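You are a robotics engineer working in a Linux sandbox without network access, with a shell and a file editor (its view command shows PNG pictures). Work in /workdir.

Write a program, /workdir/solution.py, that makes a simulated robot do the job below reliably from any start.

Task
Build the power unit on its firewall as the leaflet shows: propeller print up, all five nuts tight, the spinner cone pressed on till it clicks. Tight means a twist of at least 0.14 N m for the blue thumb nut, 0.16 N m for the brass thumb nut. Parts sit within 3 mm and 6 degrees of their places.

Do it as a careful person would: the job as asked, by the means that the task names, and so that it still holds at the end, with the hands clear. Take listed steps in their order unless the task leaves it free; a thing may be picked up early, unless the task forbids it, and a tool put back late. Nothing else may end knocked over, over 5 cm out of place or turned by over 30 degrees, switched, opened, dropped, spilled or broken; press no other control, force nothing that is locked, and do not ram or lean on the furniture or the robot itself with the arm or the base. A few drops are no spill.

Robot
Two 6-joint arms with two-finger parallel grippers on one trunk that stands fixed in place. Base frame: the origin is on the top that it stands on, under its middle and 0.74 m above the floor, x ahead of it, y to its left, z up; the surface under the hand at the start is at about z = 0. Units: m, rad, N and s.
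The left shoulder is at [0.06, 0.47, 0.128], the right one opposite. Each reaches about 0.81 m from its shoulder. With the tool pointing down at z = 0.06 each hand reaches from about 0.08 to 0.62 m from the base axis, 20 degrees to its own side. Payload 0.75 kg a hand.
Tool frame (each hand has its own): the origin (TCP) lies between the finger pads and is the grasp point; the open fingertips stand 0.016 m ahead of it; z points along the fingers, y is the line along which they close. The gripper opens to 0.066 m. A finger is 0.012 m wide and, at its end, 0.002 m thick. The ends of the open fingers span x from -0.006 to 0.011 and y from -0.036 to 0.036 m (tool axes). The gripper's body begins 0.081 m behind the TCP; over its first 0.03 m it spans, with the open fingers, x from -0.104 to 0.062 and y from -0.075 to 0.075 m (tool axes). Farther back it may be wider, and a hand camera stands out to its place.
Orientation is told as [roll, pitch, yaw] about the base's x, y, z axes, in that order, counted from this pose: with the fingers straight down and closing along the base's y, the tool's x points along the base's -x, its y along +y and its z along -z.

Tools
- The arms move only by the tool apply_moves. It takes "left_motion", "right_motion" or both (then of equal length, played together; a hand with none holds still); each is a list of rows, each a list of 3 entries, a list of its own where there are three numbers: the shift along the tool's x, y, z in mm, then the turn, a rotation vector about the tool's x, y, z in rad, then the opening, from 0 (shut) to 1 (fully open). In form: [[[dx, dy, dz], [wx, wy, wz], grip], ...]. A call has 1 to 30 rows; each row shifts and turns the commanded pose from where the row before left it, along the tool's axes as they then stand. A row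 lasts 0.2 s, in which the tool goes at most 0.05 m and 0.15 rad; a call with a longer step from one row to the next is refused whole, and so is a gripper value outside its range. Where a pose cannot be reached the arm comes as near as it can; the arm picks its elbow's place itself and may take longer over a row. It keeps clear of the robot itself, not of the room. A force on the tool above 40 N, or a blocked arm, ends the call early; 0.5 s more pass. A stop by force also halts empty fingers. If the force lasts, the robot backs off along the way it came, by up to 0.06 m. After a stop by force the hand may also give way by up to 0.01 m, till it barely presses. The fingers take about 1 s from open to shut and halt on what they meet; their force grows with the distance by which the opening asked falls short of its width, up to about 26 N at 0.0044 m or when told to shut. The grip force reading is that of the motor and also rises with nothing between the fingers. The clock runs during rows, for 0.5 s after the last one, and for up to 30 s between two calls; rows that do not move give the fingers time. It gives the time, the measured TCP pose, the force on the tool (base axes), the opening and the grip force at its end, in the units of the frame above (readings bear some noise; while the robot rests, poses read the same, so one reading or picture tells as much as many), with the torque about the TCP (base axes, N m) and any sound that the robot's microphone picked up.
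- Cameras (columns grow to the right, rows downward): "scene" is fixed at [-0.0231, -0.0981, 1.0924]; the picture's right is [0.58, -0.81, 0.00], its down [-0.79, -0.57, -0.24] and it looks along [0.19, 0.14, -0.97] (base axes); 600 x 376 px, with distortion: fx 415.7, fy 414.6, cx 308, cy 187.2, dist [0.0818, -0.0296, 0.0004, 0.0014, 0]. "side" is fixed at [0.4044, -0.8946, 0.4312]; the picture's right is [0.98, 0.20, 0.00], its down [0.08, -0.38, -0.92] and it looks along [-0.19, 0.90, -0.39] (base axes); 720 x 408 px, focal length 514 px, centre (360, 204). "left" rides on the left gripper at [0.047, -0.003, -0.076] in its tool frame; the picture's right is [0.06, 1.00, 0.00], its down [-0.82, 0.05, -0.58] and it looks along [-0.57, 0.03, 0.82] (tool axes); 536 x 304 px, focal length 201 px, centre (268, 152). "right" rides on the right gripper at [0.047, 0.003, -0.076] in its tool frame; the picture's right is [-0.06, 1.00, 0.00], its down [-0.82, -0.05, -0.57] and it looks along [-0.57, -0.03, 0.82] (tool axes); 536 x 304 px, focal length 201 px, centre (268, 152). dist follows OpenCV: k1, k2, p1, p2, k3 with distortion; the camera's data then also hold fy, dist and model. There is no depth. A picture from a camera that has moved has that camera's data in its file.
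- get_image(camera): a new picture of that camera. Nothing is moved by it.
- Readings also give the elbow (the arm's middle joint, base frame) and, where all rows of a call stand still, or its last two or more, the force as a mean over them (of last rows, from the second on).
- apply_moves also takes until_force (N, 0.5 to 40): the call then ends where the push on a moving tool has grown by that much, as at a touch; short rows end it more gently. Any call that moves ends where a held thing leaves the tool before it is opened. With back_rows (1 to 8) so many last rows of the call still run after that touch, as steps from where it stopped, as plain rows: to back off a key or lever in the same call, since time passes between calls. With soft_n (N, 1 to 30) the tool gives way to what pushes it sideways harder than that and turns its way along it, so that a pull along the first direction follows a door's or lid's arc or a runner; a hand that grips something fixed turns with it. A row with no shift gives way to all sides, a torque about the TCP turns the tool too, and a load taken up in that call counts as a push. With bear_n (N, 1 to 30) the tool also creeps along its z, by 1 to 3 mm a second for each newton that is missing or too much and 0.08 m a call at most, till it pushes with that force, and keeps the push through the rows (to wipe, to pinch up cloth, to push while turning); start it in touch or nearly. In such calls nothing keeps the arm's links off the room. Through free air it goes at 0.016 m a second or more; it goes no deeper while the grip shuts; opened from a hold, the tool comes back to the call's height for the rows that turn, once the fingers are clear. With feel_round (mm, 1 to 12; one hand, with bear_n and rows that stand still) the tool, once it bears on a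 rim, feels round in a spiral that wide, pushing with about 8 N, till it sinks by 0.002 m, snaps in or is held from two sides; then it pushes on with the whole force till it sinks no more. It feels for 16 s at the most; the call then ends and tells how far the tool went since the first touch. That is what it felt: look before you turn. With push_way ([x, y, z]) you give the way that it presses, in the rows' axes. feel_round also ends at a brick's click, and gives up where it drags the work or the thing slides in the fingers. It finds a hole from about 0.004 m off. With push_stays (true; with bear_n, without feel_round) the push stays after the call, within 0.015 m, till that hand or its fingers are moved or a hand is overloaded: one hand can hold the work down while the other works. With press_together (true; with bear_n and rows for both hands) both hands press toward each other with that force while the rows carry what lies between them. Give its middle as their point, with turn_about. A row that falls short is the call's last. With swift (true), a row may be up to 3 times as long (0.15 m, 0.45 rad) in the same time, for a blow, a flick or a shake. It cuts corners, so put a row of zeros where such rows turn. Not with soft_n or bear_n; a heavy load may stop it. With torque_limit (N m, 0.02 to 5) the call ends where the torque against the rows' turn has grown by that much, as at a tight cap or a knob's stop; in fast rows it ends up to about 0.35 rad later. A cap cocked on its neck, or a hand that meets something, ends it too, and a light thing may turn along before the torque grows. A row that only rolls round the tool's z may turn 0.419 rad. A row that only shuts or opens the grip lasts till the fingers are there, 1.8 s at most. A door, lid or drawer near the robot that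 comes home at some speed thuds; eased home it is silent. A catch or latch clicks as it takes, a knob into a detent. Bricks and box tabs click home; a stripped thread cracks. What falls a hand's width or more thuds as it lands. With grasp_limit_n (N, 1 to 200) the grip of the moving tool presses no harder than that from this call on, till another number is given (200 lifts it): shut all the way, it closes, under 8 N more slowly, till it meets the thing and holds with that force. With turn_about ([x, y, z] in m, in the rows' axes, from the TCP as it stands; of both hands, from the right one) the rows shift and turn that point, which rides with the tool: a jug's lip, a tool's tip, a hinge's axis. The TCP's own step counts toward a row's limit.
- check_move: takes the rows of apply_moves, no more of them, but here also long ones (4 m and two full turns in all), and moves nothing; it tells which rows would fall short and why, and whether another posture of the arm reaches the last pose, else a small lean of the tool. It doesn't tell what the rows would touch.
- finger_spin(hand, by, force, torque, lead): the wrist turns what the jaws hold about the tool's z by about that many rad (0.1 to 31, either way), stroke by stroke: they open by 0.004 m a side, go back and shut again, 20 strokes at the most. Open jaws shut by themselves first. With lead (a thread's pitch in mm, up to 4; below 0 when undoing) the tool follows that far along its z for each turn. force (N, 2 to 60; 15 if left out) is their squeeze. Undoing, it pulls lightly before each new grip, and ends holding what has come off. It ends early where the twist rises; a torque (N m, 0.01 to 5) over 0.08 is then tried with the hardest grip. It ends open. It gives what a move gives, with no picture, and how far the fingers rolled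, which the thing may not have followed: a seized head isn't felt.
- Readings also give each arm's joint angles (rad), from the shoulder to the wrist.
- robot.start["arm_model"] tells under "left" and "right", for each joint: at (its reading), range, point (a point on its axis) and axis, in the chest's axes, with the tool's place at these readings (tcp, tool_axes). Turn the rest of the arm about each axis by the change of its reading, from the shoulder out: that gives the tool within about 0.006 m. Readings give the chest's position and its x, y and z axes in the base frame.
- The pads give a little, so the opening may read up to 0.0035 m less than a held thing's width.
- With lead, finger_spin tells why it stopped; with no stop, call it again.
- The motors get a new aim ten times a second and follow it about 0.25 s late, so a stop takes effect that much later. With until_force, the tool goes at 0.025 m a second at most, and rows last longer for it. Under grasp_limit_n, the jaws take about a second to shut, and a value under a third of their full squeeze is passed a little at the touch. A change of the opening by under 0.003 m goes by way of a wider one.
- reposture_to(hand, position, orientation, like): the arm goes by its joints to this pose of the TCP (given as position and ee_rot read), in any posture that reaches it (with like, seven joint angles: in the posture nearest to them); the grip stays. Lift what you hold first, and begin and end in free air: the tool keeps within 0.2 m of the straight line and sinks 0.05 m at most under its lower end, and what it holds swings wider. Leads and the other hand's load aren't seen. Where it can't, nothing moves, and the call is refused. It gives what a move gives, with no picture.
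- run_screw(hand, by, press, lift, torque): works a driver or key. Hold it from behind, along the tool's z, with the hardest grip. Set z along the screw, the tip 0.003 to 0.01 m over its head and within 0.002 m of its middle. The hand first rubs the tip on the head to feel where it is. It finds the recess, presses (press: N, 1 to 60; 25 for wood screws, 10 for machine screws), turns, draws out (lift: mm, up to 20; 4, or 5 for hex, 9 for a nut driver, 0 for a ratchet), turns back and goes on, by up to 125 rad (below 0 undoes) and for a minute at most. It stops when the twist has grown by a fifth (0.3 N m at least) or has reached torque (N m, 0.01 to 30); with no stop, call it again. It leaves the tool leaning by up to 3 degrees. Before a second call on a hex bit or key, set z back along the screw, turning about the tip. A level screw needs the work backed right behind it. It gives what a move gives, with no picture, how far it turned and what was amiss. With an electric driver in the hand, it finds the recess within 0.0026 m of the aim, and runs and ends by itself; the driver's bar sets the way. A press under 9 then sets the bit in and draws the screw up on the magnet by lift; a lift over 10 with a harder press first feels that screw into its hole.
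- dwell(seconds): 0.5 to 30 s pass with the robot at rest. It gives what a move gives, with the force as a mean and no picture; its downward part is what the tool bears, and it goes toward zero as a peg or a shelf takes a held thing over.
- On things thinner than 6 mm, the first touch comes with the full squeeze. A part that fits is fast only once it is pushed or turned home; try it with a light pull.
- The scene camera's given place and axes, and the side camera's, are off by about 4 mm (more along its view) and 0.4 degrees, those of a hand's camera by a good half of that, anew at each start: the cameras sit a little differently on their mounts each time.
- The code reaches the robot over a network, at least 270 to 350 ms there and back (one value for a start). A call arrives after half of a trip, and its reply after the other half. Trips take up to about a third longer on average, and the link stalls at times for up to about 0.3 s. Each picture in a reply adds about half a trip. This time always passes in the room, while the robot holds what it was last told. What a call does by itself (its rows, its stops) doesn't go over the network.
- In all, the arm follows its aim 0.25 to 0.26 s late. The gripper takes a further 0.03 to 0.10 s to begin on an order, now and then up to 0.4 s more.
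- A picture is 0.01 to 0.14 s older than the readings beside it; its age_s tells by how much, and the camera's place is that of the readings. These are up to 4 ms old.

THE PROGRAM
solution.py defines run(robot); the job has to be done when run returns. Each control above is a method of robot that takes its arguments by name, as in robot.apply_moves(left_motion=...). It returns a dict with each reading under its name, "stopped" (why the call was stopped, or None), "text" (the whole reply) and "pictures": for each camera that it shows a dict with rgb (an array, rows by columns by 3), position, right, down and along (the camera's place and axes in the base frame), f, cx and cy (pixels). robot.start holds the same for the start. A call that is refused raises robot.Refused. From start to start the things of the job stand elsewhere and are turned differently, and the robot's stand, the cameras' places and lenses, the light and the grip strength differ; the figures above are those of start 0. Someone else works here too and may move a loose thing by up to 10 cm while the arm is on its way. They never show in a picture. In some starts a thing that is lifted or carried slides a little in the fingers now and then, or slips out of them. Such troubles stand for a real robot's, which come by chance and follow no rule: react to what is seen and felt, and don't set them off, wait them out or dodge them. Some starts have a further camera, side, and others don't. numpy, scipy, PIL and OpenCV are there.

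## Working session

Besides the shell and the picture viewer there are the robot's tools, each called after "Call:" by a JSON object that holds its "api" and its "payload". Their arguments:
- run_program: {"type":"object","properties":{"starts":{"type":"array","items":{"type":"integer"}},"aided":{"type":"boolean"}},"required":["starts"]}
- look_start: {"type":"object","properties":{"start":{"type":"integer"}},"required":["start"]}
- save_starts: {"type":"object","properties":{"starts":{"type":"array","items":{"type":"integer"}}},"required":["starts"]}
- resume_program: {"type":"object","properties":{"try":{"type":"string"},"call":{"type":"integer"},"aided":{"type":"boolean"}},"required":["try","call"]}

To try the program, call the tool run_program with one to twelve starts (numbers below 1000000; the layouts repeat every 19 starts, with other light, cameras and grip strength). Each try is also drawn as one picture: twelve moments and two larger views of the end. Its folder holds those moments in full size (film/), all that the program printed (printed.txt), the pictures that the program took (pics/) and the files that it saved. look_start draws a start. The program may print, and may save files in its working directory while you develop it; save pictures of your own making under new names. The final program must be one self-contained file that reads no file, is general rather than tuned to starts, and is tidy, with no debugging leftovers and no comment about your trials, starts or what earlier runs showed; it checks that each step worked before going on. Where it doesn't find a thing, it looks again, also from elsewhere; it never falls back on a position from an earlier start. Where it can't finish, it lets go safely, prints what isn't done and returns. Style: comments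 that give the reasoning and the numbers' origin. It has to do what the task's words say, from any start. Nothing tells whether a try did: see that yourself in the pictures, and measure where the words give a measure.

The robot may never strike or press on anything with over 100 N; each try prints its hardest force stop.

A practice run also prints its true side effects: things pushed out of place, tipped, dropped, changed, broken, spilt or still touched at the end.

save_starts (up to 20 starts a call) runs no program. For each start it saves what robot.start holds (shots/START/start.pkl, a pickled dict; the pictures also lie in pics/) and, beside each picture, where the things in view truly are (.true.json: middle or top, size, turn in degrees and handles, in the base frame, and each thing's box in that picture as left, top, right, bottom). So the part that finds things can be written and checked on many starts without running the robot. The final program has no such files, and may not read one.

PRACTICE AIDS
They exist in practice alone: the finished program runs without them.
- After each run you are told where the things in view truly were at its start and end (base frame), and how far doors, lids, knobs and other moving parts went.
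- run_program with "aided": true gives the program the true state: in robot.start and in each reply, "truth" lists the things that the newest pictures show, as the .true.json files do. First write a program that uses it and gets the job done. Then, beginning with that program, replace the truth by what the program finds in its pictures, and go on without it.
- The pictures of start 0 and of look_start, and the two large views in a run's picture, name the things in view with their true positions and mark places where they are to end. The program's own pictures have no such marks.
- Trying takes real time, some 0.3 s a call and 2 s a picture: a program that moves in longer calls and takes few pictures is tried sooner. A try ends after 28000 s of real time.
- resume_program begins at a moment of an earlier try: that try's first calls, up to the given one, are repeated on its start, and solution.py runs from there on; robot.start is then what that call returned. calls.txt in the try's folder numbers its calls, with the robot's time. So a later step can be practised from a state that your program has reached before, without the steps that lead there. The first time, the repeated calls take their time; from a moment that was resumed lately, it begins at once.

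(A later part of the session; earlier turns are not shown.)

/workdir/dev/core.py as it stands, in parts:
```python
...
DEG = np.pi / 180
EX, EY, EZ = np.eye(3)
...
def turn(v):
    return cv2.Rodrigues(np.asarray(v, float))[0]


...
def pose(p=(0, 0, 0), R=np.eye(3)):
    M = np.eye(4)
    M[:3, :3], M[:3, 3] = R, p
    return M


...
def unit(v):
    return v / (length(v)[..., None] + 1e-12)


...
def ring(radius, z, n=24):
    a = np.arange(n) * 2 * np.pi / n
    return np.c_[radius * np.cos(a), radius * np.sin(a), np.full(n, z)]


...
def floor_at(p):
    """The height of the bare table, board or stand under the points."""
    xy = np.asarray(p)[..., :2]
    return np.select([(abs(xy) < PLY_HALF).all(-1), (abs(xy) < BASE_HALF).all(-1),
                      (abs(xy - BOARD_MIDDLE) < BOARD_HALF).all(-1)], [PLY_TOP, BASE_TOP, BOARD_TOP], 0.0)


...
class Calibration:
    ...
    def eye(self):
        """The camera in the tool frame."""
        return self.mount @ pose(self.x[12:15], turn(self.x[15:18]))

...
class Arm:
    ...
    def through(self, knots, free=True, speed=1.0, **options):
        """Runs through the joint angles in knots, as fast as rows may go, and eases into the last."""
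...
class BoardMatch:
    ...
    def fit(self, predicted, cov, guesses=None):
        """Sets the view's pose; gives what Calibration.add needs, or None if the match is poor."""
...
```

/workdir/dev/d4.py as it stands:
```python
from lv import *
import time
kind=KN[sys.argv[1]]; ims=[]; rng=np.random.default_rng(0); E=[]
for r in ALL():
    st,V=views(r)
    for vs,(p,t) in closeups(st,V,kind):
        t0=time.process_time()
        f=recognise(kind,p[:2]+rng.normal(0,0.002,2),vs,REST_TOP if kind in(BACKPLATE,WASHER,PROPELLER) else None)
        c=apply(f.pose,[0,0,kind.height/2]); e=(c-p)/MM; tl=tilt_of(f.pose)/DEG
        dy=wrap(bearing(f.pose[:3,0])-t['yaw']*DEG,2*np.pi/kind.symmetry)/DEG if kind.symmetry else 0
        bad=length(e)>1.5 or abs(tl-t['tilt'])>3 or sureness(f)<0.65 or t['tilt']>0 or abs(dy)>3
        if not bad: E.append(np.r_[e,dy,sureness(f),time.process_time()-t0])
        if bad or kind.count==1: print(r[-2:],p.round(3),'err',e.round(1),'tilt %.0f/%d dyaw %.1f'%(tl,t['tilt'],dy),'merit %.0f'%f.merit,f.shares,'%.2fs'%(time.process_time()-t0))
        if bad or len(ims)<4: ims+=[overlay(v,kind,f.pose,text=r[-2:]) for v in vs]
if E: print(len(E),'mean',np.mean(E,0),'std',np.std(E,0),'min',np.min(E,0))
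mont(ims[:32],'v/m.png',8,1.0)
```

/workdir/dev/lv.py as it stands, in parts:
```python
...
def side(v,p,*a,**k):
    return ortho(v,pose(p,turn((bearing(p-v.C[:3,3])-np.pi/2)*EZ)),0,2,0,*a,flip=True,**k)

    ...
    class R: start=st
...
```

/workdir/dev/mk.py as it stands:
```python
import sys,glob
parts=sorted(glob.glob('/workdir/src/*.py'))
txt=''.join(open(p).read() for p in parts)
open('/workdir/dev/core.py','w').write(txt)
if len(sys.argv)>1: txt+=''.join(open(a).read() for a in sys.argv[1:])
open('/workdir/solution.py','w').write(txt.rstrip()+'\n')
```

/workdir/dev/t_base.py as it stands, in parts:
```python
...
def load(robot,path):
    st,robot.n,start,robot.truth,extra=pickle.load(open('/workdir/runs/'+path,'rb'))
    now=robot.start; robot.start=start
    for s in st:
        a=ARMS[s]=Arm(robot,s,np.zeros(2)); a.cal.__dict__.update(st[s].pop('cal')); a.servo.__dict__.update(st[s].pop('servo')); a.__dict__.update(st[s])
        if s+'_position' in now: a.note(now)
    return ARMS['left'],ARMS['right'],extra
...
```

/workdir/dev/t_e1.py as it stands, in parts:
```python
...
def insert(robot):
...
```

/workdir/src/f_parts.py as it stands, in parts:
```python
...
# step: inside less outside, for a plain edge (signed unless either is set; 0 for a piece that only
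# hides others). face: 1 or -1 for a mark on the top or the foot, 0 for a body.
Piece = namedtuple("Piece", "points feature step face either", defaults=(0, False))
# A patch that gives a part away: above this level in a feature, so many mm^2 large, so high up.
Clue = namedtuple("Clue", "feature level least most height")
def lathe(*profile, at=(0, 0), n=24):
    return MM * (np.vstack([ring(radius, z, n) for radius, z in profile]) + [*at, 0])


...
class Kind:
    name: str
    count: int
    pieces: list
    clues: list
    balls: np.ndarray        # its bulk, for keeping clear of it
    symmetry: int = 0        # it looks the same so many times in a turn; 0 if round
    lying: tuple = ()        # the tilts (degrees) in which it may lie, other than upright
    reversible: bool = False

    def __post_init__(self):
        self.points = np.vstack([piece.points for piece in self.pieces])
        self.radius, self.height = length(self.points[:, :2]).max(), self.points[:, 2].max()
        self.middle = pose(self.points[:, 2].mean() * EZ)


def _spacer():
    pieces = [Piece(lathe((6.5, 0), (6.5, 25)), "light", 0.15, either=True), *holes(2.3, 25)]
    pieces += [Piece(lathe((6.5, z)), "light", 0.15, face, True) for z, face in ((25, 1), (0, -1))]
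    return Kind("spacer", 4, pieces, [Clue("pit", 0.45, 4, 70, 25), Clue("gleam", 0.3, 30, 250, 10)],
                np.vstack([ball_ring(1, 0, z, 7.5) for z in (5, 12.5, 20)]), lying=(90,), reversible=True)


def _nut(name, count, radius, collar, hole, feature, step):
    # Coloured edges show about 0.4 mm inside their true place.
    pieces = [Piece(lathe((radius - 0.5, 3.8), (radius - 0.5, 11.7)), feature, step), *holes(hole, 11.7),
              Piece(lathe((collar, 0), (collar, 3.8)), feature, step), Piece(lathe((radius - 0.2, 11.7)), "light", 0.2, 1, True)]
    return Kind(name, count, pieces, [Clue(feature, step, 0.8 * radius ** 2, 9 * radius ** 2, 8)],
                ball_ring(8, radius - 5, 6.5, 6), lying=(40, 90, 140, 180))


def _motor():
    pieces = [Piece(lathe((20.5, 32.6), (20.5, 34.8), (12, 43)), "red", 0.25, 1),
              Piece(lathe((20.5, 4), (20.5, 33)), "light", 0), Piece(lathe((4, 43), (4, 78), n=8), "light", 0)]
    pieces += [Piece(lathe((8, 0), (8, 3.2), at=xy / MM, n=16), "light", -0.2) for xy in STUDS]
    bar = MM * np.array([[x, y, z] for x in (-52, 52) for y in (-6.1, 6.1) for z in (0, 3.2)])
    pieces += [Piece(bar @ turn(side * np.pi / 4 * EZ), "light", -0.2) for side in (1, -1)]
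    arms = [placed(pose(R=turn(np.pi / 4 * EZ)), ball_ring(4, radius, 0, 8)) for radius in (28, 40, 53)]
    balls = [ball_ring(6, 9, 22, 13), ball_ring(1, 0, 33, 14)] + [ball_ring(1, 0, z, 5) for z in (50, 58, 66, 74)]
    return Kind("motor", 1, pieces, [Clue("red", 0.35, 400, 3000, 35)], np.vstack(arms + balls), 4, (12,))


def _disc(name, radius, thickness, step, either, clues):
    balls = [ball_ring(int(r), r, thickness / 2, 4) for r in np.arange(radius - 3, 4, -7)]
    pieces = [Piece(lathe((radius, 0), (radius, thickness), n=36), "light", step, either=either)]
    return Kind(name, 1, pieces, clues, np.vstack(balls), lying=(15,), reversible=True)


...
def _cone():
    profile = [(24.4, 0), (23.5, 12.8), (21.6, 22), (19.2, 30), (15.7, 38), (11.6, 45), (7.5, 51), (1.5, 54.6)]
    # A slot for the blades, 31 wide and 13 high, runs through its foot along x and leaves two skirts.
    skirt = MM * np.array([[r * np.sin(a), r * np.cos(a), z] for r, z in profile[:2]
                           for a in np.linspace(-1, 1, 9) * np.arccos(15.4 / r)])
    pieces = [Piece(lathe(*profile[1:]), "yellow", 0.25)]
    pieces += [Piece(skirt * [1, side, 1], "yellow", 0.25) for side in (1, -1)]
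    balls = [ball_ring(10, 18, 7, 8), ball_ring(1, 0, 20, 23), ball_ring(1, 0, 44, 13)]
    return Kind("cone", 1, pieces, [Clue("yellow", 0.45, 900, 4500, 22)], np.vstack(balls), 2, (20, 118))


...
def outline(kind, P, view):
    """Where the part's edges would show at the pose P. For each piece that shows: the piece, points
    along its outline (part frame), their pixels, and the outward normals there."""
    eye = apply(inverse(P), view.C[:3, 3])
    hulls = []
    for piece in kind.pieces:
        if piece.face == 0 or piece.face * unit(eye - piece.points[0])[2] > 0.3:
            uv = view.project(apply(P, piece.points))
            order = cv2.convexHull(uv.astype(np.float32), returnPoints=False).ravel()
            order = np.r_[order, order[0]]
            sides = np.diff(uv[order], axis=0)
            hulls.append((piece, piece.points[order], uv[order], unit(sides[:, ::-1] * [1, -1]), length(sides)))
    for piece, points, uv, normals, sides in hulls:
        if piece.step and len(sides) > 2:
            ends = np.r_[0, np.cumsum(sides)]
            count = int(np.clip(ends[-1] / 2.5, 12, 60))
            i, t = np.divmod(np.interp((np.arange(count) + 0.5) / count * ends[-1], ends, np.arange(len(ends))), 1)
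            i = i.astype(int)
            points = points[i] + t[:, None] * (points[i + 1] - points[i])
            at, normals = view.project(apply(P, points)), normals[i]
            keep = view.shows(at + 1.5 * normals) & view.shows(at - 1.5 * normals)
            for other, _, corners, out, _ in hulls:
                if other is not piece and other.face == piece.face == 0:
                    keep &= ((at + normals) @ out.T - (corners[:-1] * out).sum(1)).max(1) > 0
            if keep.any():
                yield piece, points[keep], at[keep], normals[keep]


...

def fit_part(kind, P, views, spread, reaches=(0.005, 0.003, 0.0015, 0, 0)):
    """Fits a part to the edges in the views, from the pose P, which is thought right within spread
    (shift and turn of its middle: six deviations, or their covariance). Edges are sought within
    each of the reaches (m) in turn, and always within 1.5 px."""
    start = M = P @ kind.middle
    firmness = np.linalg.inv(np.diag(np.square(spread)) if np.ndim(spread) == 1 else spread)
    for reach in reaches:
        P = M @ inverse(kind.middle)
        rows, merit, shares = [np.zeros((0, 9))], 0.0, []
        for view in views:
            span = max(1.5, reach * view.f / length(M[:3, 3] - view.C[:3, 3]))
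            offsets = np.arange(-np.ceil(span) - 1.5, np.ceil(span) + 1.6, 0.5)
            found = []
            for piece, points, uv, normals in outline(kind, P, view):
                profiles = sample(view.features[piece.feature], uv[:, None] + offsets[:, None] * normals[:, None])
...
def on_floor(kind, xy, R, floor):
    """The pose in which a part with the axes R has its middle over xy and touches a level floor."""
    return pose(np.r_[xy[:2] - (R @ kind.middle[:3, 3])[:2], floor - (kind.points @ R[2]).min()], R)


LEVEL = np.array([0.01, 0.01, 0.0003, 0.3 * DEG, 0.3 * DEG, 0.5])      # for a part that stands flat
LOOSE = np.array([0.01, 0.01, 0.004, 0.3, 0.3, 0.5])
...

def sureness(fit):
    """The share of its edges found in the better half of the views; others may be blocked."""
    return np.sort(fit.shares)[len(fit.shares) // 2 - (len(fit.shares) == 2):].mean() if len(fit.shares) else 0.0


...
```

View /workdir/v/m1.png

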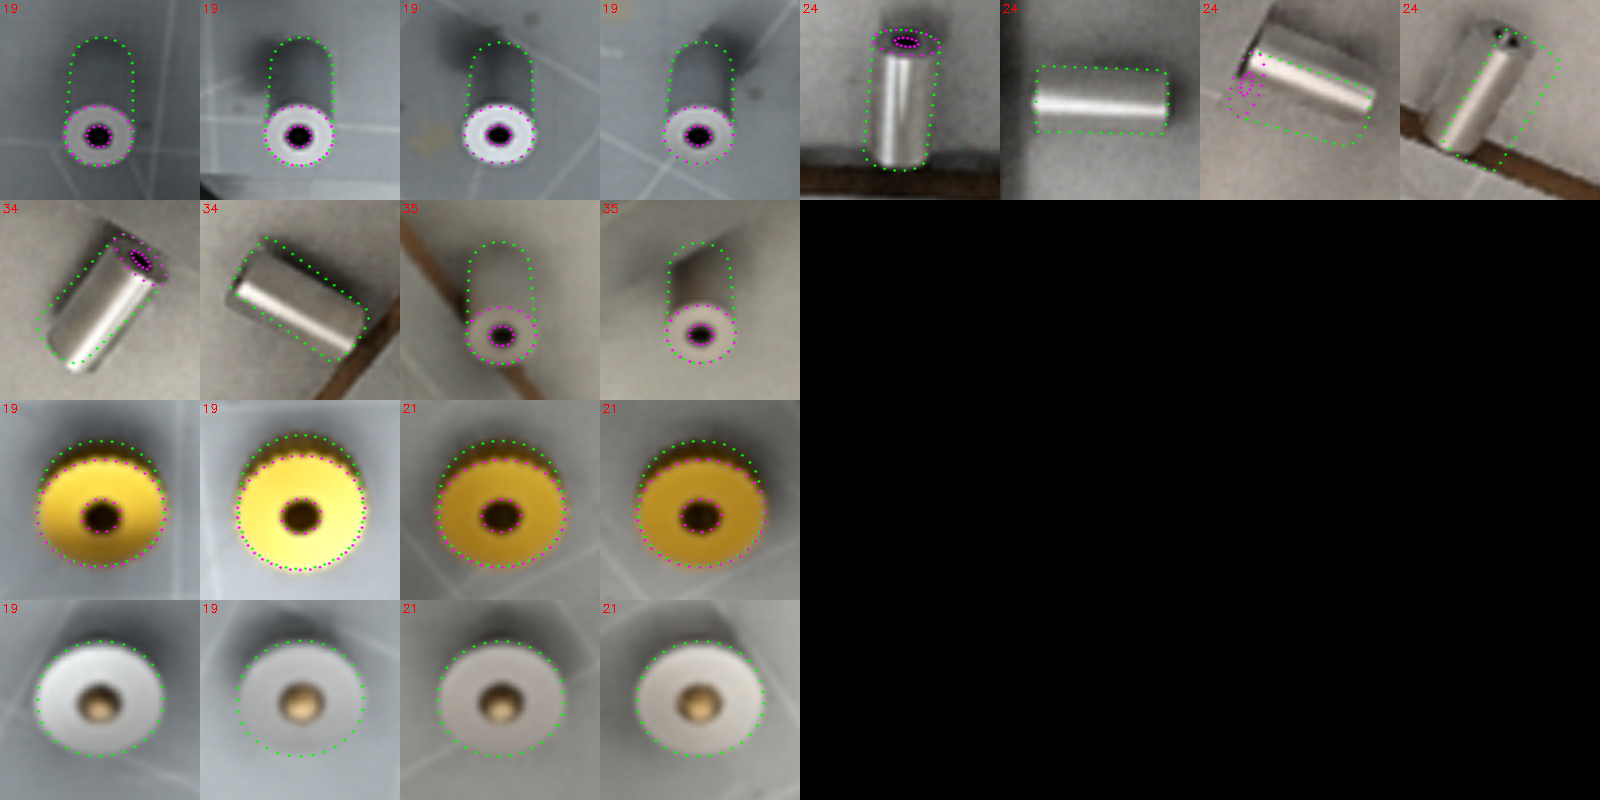

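```bash
cd /workdir; python3 - <<'E'
s=open('src/f_parts.py').read()
s=s.replace('''# hides others). face: 1 or -1 for a mark on the top or the foot, 0 for a body.
Piece = namedtuple("Piece", "points feature step face either", defaults=(0, False))
''','''# hides others). face: 0 for a body; 1 or -1 for a mark that shows from above its top or below its
# foot; GLINT for the bright streak along a metal part that lies on its side.
Piece = namedtuple("Piece", "points feature step face either", defaults=(0, False))
GLINT = 2
''')
s=s.replace('''for z, face in ((25, 1), (0, -1))]
''','''for z, face in ((25, 1), (0, -1))]
    pieces += [Piece(lathe((2, 0), (2, 25), n=8), "light", 0.3, GLINT)]
''')
s=s.replace('''              Piece(lathe((collar, 0), (collar, 3.8)), feature, step), Piece(lathe((radius - 0.2, 11.7)), "light", 0.2, 1, True)]
''','''              Piece(lathe((collar, 0), (collar, 3.8)), feature, step)]
    pieces += [Piece(lathe((r, z)), "light", 0.2, face, True)
               for r, z, face in ((radius - 0.2, 11.7, 1), (radius - 0.2, 3.8, -1), (collar, 0, -1))]
''')
s=s.replace('''        if piece.face == 0 or piece.face * unit(eye - piece.points[0])[2] > 0.3:
''','''        if abs(P[2, 2]) < 0.5 if piece.face == GLINT else piece.face * (unit(eye - piece.points[0])[2] - 0.3 * piece.face) >= 0:
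''')
s=s.replace('lying=(40, 90, 140, 180))','resting=(90, 180), leaning=(40, 140))').replace('lying=(90,), reversible=True','resting=(90,), reversible=True').replace('4, (12,))','4, leaning=(12,))').replace('lying=(15,)','leaning=(15,)').replace('2, (20, 118))','2, (118,), (20,))')
s=s.replace('''    lying: tuple = ()        # the tilts (degrees) in which it may lie, other than upright
''','''    resting: tuple = ()      # the tilts (degrees), other than upright, in which it lies on a level floor
    leaning: tuple = ()      # about those in which it leans on something, such as the board's edge
''')
a=s.index('LEVEL = np.array'); b=s.index('def sureness')
s=s[:a]+'''LEVEL = np.diag([0.01, 0.01, 0.00012, 0.2 * DEG, 0.2 * DEG, 0.5]) ** 2     # of a part that stands flat
LOOSE = np.diag([0.01, 0.01, 0.004, 0.3, 0.3, 0.5]) ** 2


def best_fit(kind, guesses, views):
    """The best fit from several (pose, covariance). Only the likeliest few are seen through."""
    wide = min(0.004 + 0.15 * kind.radius, 0.012)
    rough = [(fit_part(kind, P, cov, views, (wide, wide / 2, 0.002)), P, cov) for P, cov in guesses]
    rough.sort(key=lambda item: -item[0].merit)
    return max((fit_part(kind, P, cov, views, (0.003, 0.002, 0, 0), fit.pose) for fit, P, cov in rough[:3]),
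               key=lambda fit: fit.merit)


def recognise(kind, xy, views, floor=None):
    """How a part of this kind lies near xy, if there is one. It counts as lying on the level unless
    leaning explains the pictures clearly better."""
    floors = [floor] if floor else set(floor_at(np.r_[xy[:2], 0] + ring(0.004, 0, 8)))
    steps = int(kind.radius / 0.009) + 3
    spins = [turn(2 * np.pi / kind.symmetry * k / steps * EZ) for k in range(steps)] if kind.symmetry else [np.eye(3)]

    def attitudes(tilt):
        ways = [0] if tilt == 180 else range(0, 180 if kind.reversible and tilt == 90 else 360, 30 if kind.reversible else 45)
        return [turn(way * DEG * EZ) @ turn(tilt * DEG * EY) @ R for way in ways for R in spins[::2]]

    def rolling(R):
        return LEVEL + np.outer(*[np.r_[0, 0, 0, 0.5 * R[:, 2]]] * 2) + np.diag([0, 0, 0.0004, DEG, DEG, 0]) ** 2 * (abs(R[2, 2]) < 0.9)

    best = best_fit(kind, [(on_floor(kind, xy, R, z), LEVEL) for z in floors for R in spins], views)
    if not floor and kind.resting:
        other = best_fit(kind, [(on_floor(kind, xy, R, z), rolling(R)) for z in floors
                                for tilt in kind.resting for R in attitudes(tilt)], views)
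        best = max(best, other, key=lambda fit: fit.merit)
    if not floor and kind.leaning:
        other = best_fit(kind, [(best.pose, LOOSE)] + [(on_floor(kind, xy, R, min(floors)), LOOSE)
                                                       for tilt in kind.leaning for R in attitudes(tilt)], views)
        if other.merit > 1.1 * best.merit + 2 and other.pose[:3, 2] @ best.pose[:3, 2] < np.cos(4 * DEG):
            best = other
    return best


'''+s[b:]
s=s.replace('''def fit_part(kind, P, views, spread, reaches=(0.005, 0.003, 0.0015, 0, 0)):
    """Fits a part to the edges in the views, from the pose P, which is thought right within spread
    (shift and turn of its middle: six deviations, or their covariance). Edges are sought within
    each of the reaches (m) in turn, and always within 1.5 px."""
    start = M = P @ kind.middle
    firmness = np.linalg.inv(np.diag(np.square(spread)) if np.ndim(spread) == 1 else spread)
''','''def fit_part(kind, prior, cov, views, reaches=(0.004, 0.002, 0, 0), guess=None):
    """Fits a part to the edges in the views, given a prior pose with the covariance of the shift and
    turn of its middle. Edges are sought within each of the reaches (m) in turn, 1.5 px at least."""
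    start, firmness = prior @ kind.middle, np.linalg.inv(cov)
    M = start if guess is None else guess @ kind.middle
''')
open('src/f_parts.py','w').write(s)
s=open('dev/d4.py').read()
s=s.replace("if not bad: E.append(np.r_[e,dy,sureness(f),time.process_time()-t0])","if not bad: E.append(np.r_[e,dy,sureness(f),time.process_time()-t0,p[:2]])").replace("if bad or kind.count==1:","if bad:")
s+="pickle.dump(E,open('v/E_%s.pkl'%sys.argv[1],'wb'))\n"
open('dev/d4.py','w').write(s)
E
python3 dev/mk.py
(for k in blue spacer brass washer backplate; do echo $k; timeout 200 python3 dev/d4.py $k; cp v/m.png v/k_$k.png; done) > v/o1.txt 2>&1 &
(for k in cone electric wooden; do echo $k; timeout 250 python3 - $k <<'E'
import sys; sys.path.insert(0,'/workdir/dev'); exec(open('dev/d4.py').read().replace("v/m.png","v/k_%s.png"%sys.argv[1]))
E
done) > v/o2.txt 2>&1; wait; cat v/o1.txt v/o2.txt; python3 - <<'E'
import cv2,numpy as np,pickle
ims=[cv2.imread('/workdir/v/k_%s.png'%k) for k in('spacer','cone','electric','wooden')]
cv2.imwrite('/workdir/v/m1.png',np.vstack([i[:600] for i in ims]))
E=np.vstack([pickle.load(open('/workdir/v/E_%s.pkl'%k,'rb')) for k in('blue','spacer','brass','washer','backplate')])
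A=np.c_[np.ones(len(E)),E[:,-2:]]; c=np.linalg.lstsq(A,E[:,:2],rcond=None)[0]; print(c.round(2),(E[:,:2]-A@c).std(0))
E
```

```text
blue
19 [-0.2   0.21  0.01] err [ 1.4 -0.4 -0.4] tilt 90/90 dyaw 0.0 merit 54 [0.77 0.84] 0.32s
23 [-0.19  0.34  0.01] err [ 1.5 -0.6 -1.2] tilt 54/48 dyaw 0.0 merit 51 [0.59 0.83] 0.29s
25 [0.09 0.45 0.01] err [-0.2 -0.9  0.7] tilt 51/48 dyaw 0.0 merit 47 [0.71 0.76] 0.27s
29 [0.16 0.36 0.01] err [-0.2 -1.1 -0.5] tilt 90/90 dyaw 0.0 merit 55 [0.77 0.87] 0.28s
31 [-0.21  0.33  0.01] err [ 0.6 -0.5 -0. ] tilt 180/180 dyaw 0.0 merit 94 [0.81 0.79] 0.28s
32 [-0.19  0.1   0.01] err [ 0.6 -0.   0.2] tilt 46/48 dyaw 0.0 merit 75 [0.77 0.88] 0.29s
32 [0.15 0.32 0.01] err [-0.5 -0.2 -0.5] tilt 32/31 dyaw 0.0 merit 68 [0.8  0.78] 0.29s
68 mean [ 0.2  -0.49 -0.15  0.    0.88  0.29 -0.02  0.27] std [0.21 0.23 0.02 0.   0.03 0.02 0.11 0.11] min [-0.37 -1.1  -0.19  0.    0.78  0.25 -0.21 -0.01]
spacer
24 [0.06 0.46 0.01] err [ 0.9 -1.2 -0.2] tilt 90/90 dyaw 0.0 merit 22 [0.35 0.58] 0.09s
24 [-0.2  -0.06  0.01] err [0.2 0.5 0.7] tilt 90/90 dyaw 0.0 merit 43 [0.58 0.58] 0.09s
34 [-0.2   0.12  0.01] err [1.9 3.3 0.2] tilt 90/90 dyaw 0.0 merit 17 [0.33 0.53] 0.09s
35 [-0.2  -0.02  0.01] err [ 0.6 -0.1 -0.5] tilt 0/0 dyaw 0.0 merit 39 [0.72 0.51] 0.08s
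72 mean [ 0.31 -0.32 -0.51  0.    0.84  0.09 -0.07  0.18] std [0.24 0.33 0.01 0.   0.05 0.02 0.11 0.17] min [-0.17 -0.99 -0.54  0.    0.7   0.05 -0.31 -0.2 ]
brass
19 mean [ 0.29  0.61 -0.18  0.    0.78  0.3  -0.06 -0.25] std [0.18 0.29 0.02 0.   0.05 0.03 0.06 0.13] min [-0.29  0.04 -0.22  0.    0.69  0.26 -0.17 -0.5 ]
washer
19 mean [ 0.47  0.64 -0.47  0.    0.77  0.02 -0.11 -0.23] std [0.24 0.18 0.01 0.   0.04 0.   0.   0.  ] min [ 0.15  0.31 -0.48  0.    0.68  0.01 -0.11 -0.24]
backplate
19 mean [ 0.35  0.24 -0.08  0.    0.94  0.02 -0.11 -0.15] std [0.17 0.13 0.02 0.   0.03 0.   0.   0.  ] min [ 0.12 -0.1  -0.12  0.    0.88  0.01 -0.11 -0.15]
cone
19 [-0.31 -0.26  0.02] err [ 1.4  1.5 -0.6] tilt 117/118 dyaw 8.0 merit 65 [0.75 0.62] 0.46s
21 [-0.09 -0.45  0.04] err [ 0.7  1.6 -1.7] tilt 18/18 dyaw -7.9 merit 70 [0.85 0.68] 0.45s
22 [-0.11 -0.42  0.04] err [ 0.4  1.  -0.7] tilt 0/0 dyaw 10.4 merit 76 [0.86 0.78] 0.41s
23 [-0.   -0.42  0.04] err [-0.1  1.1 -0.8] tilt 0/0 dyaw 12.4 merit 85 [0.86 0.86] 0.40s
24 [-0.33 -0.24  0.02] err [ 0.9  0.4 -0.3] tilt 117/118 dyaw -6.2 merit 64 [0.68 0.8 ] 0.42s
25 [-0.18 -0.21  0.04] err [ 0.4  0.4 -0.8] tilt 0/0 dyaw 9.3 merit 76 [0.81 0.79] 0.63s
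26 [-0.13 -0.29  0.04] err [ 0.5  0.3 -0.8] tilt 0/0 dyaw -8.9 merit 83 [0.84 0.9 ] 0.46s
27 [-0.13 -0.42  0.04] err [ 0.5  0.9 -0.8] tilt 0/0 dyaw 12.9 merit 75 [0.78 0.83] 0.45s
28 [-0.11 -0.44  0.04] err [ 0.2  1.8 -1.4] tilt 18/18 dyaw 8.0 merit 88 [0.88 0.92] 0.66s
29 [-0.33 -0.18  0.02] err [ 0.8 -0.2 -0. ] tilt 118/118 dyaw -5.5 merit 64 [0.76 0.61] 0.49s
30 [-0.01 -0.35  0.04] err [ 0.1  0.6 -0.8] tilt 0/0 dyaw 9.9 merit 82 [0.94 0.8 ] 0.45s
31 [-0.11 -0.43  0.04] err [ 0.2  1.  -0.8] tilt 0/0 dyaw 9.9 merit 79 [0.77 0.92] 0.44s
20 [-0.21 -0.26  0.03] err [ 0.6  0.2 -0.8] tilt 0/0 dyaw 10.8 merit 70 [0.75 0.79] 0.45s
32 [-0.31 -0.16  0.02] err [-0.1  0.7 -0.1] tilt 119/119 dyaw -12.6 merit 68 [0.7  0.72] 0.44s
33 [-0.1  -0.43  0.04] err [ 0.3  1.2 -0.8] tilt 0/0 dyaw -8.1 merit 79 [0.82 0.83] 0.45s
34 [-0.01 -0.25  0.04] err [-0.2  0.5 -0.8] tilt 0/0 dyaw 7.6 merit 84 [0.88 0.84] 0.46s
35 [ 0.06 -0.56  0.02] err [ 0.4  0.6 -0.4] tilt 119/116 dyaw 14.6 merit 73 [0.72 0.74] 0.46s
36 [-0.14 -0.4   0.04] err [ 0.5  0.8 -0.8] tilt 0/0 dyaw 10.1 merit 81 [0.86 0.79] 0.46s
37 [-0.07 -0.35  0.04] err [ 0.2  0.5 -0.8] tilt 0/0 dyaw -6.5 merit 81 [0.81 0.9 ] 0.46s
electric
25 [-0.22 -0.02  0.05] err [ 0.2 -0.4  0.2] tilt 8/7 dyaw 0.3 merit 147 [0.89 0.86] 0.87s
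28 [-0.21  0.11  0.05] err [0.1 0.  0. ] tilt 8/8 dyaw 0.4 merit 170 [0.89 0.89] 1.05s
17 mean [ 0.25 -0.36 -0.01  0.08  0.85  0.97 -0.01  0.21] std [0.17 0.25 0.02 0.29 0.04 0.06 0.11 0.12] min [-0.05 -0.84 -0.06 -0.57  0.76  0.9  -0.18  0.  ]
wooden
23 [ 0.07 -0.26  0.03] err [ 0.2  0.6 -0.6] tilt 0/0 dyaw 0.2 merit 79 [0.53 0.7 ] 0.21s
32 [ 0.07 -0.26  0.03] err [ 0.2  0.5 -0.6] tilt 0/0 dyaw 0.3 merit 83 [0.54 0.73] 0.21s
34 [ 0.07 -0.26  0.03] err [-0.2  0.7 -0.5] tilt 0/0 dyaw 0.0 merit 82 [0.69 0.58] 0.22s
16 mean [-0.13  0.61 -0.51  0.08  0.7   0.21  0.07 -0.26] std [0.24 0.11 0.03 0.11 0.02 0.01 0.   0.  ] min [-0.37  0.42 -0.61 -0.05  0.66  0.19  0.07 -0.26]
[[ 0.18  0.06]
 [-1.94  0.13]
 [-0.04 -2.05]] [0.12368499 0.11214156]
```

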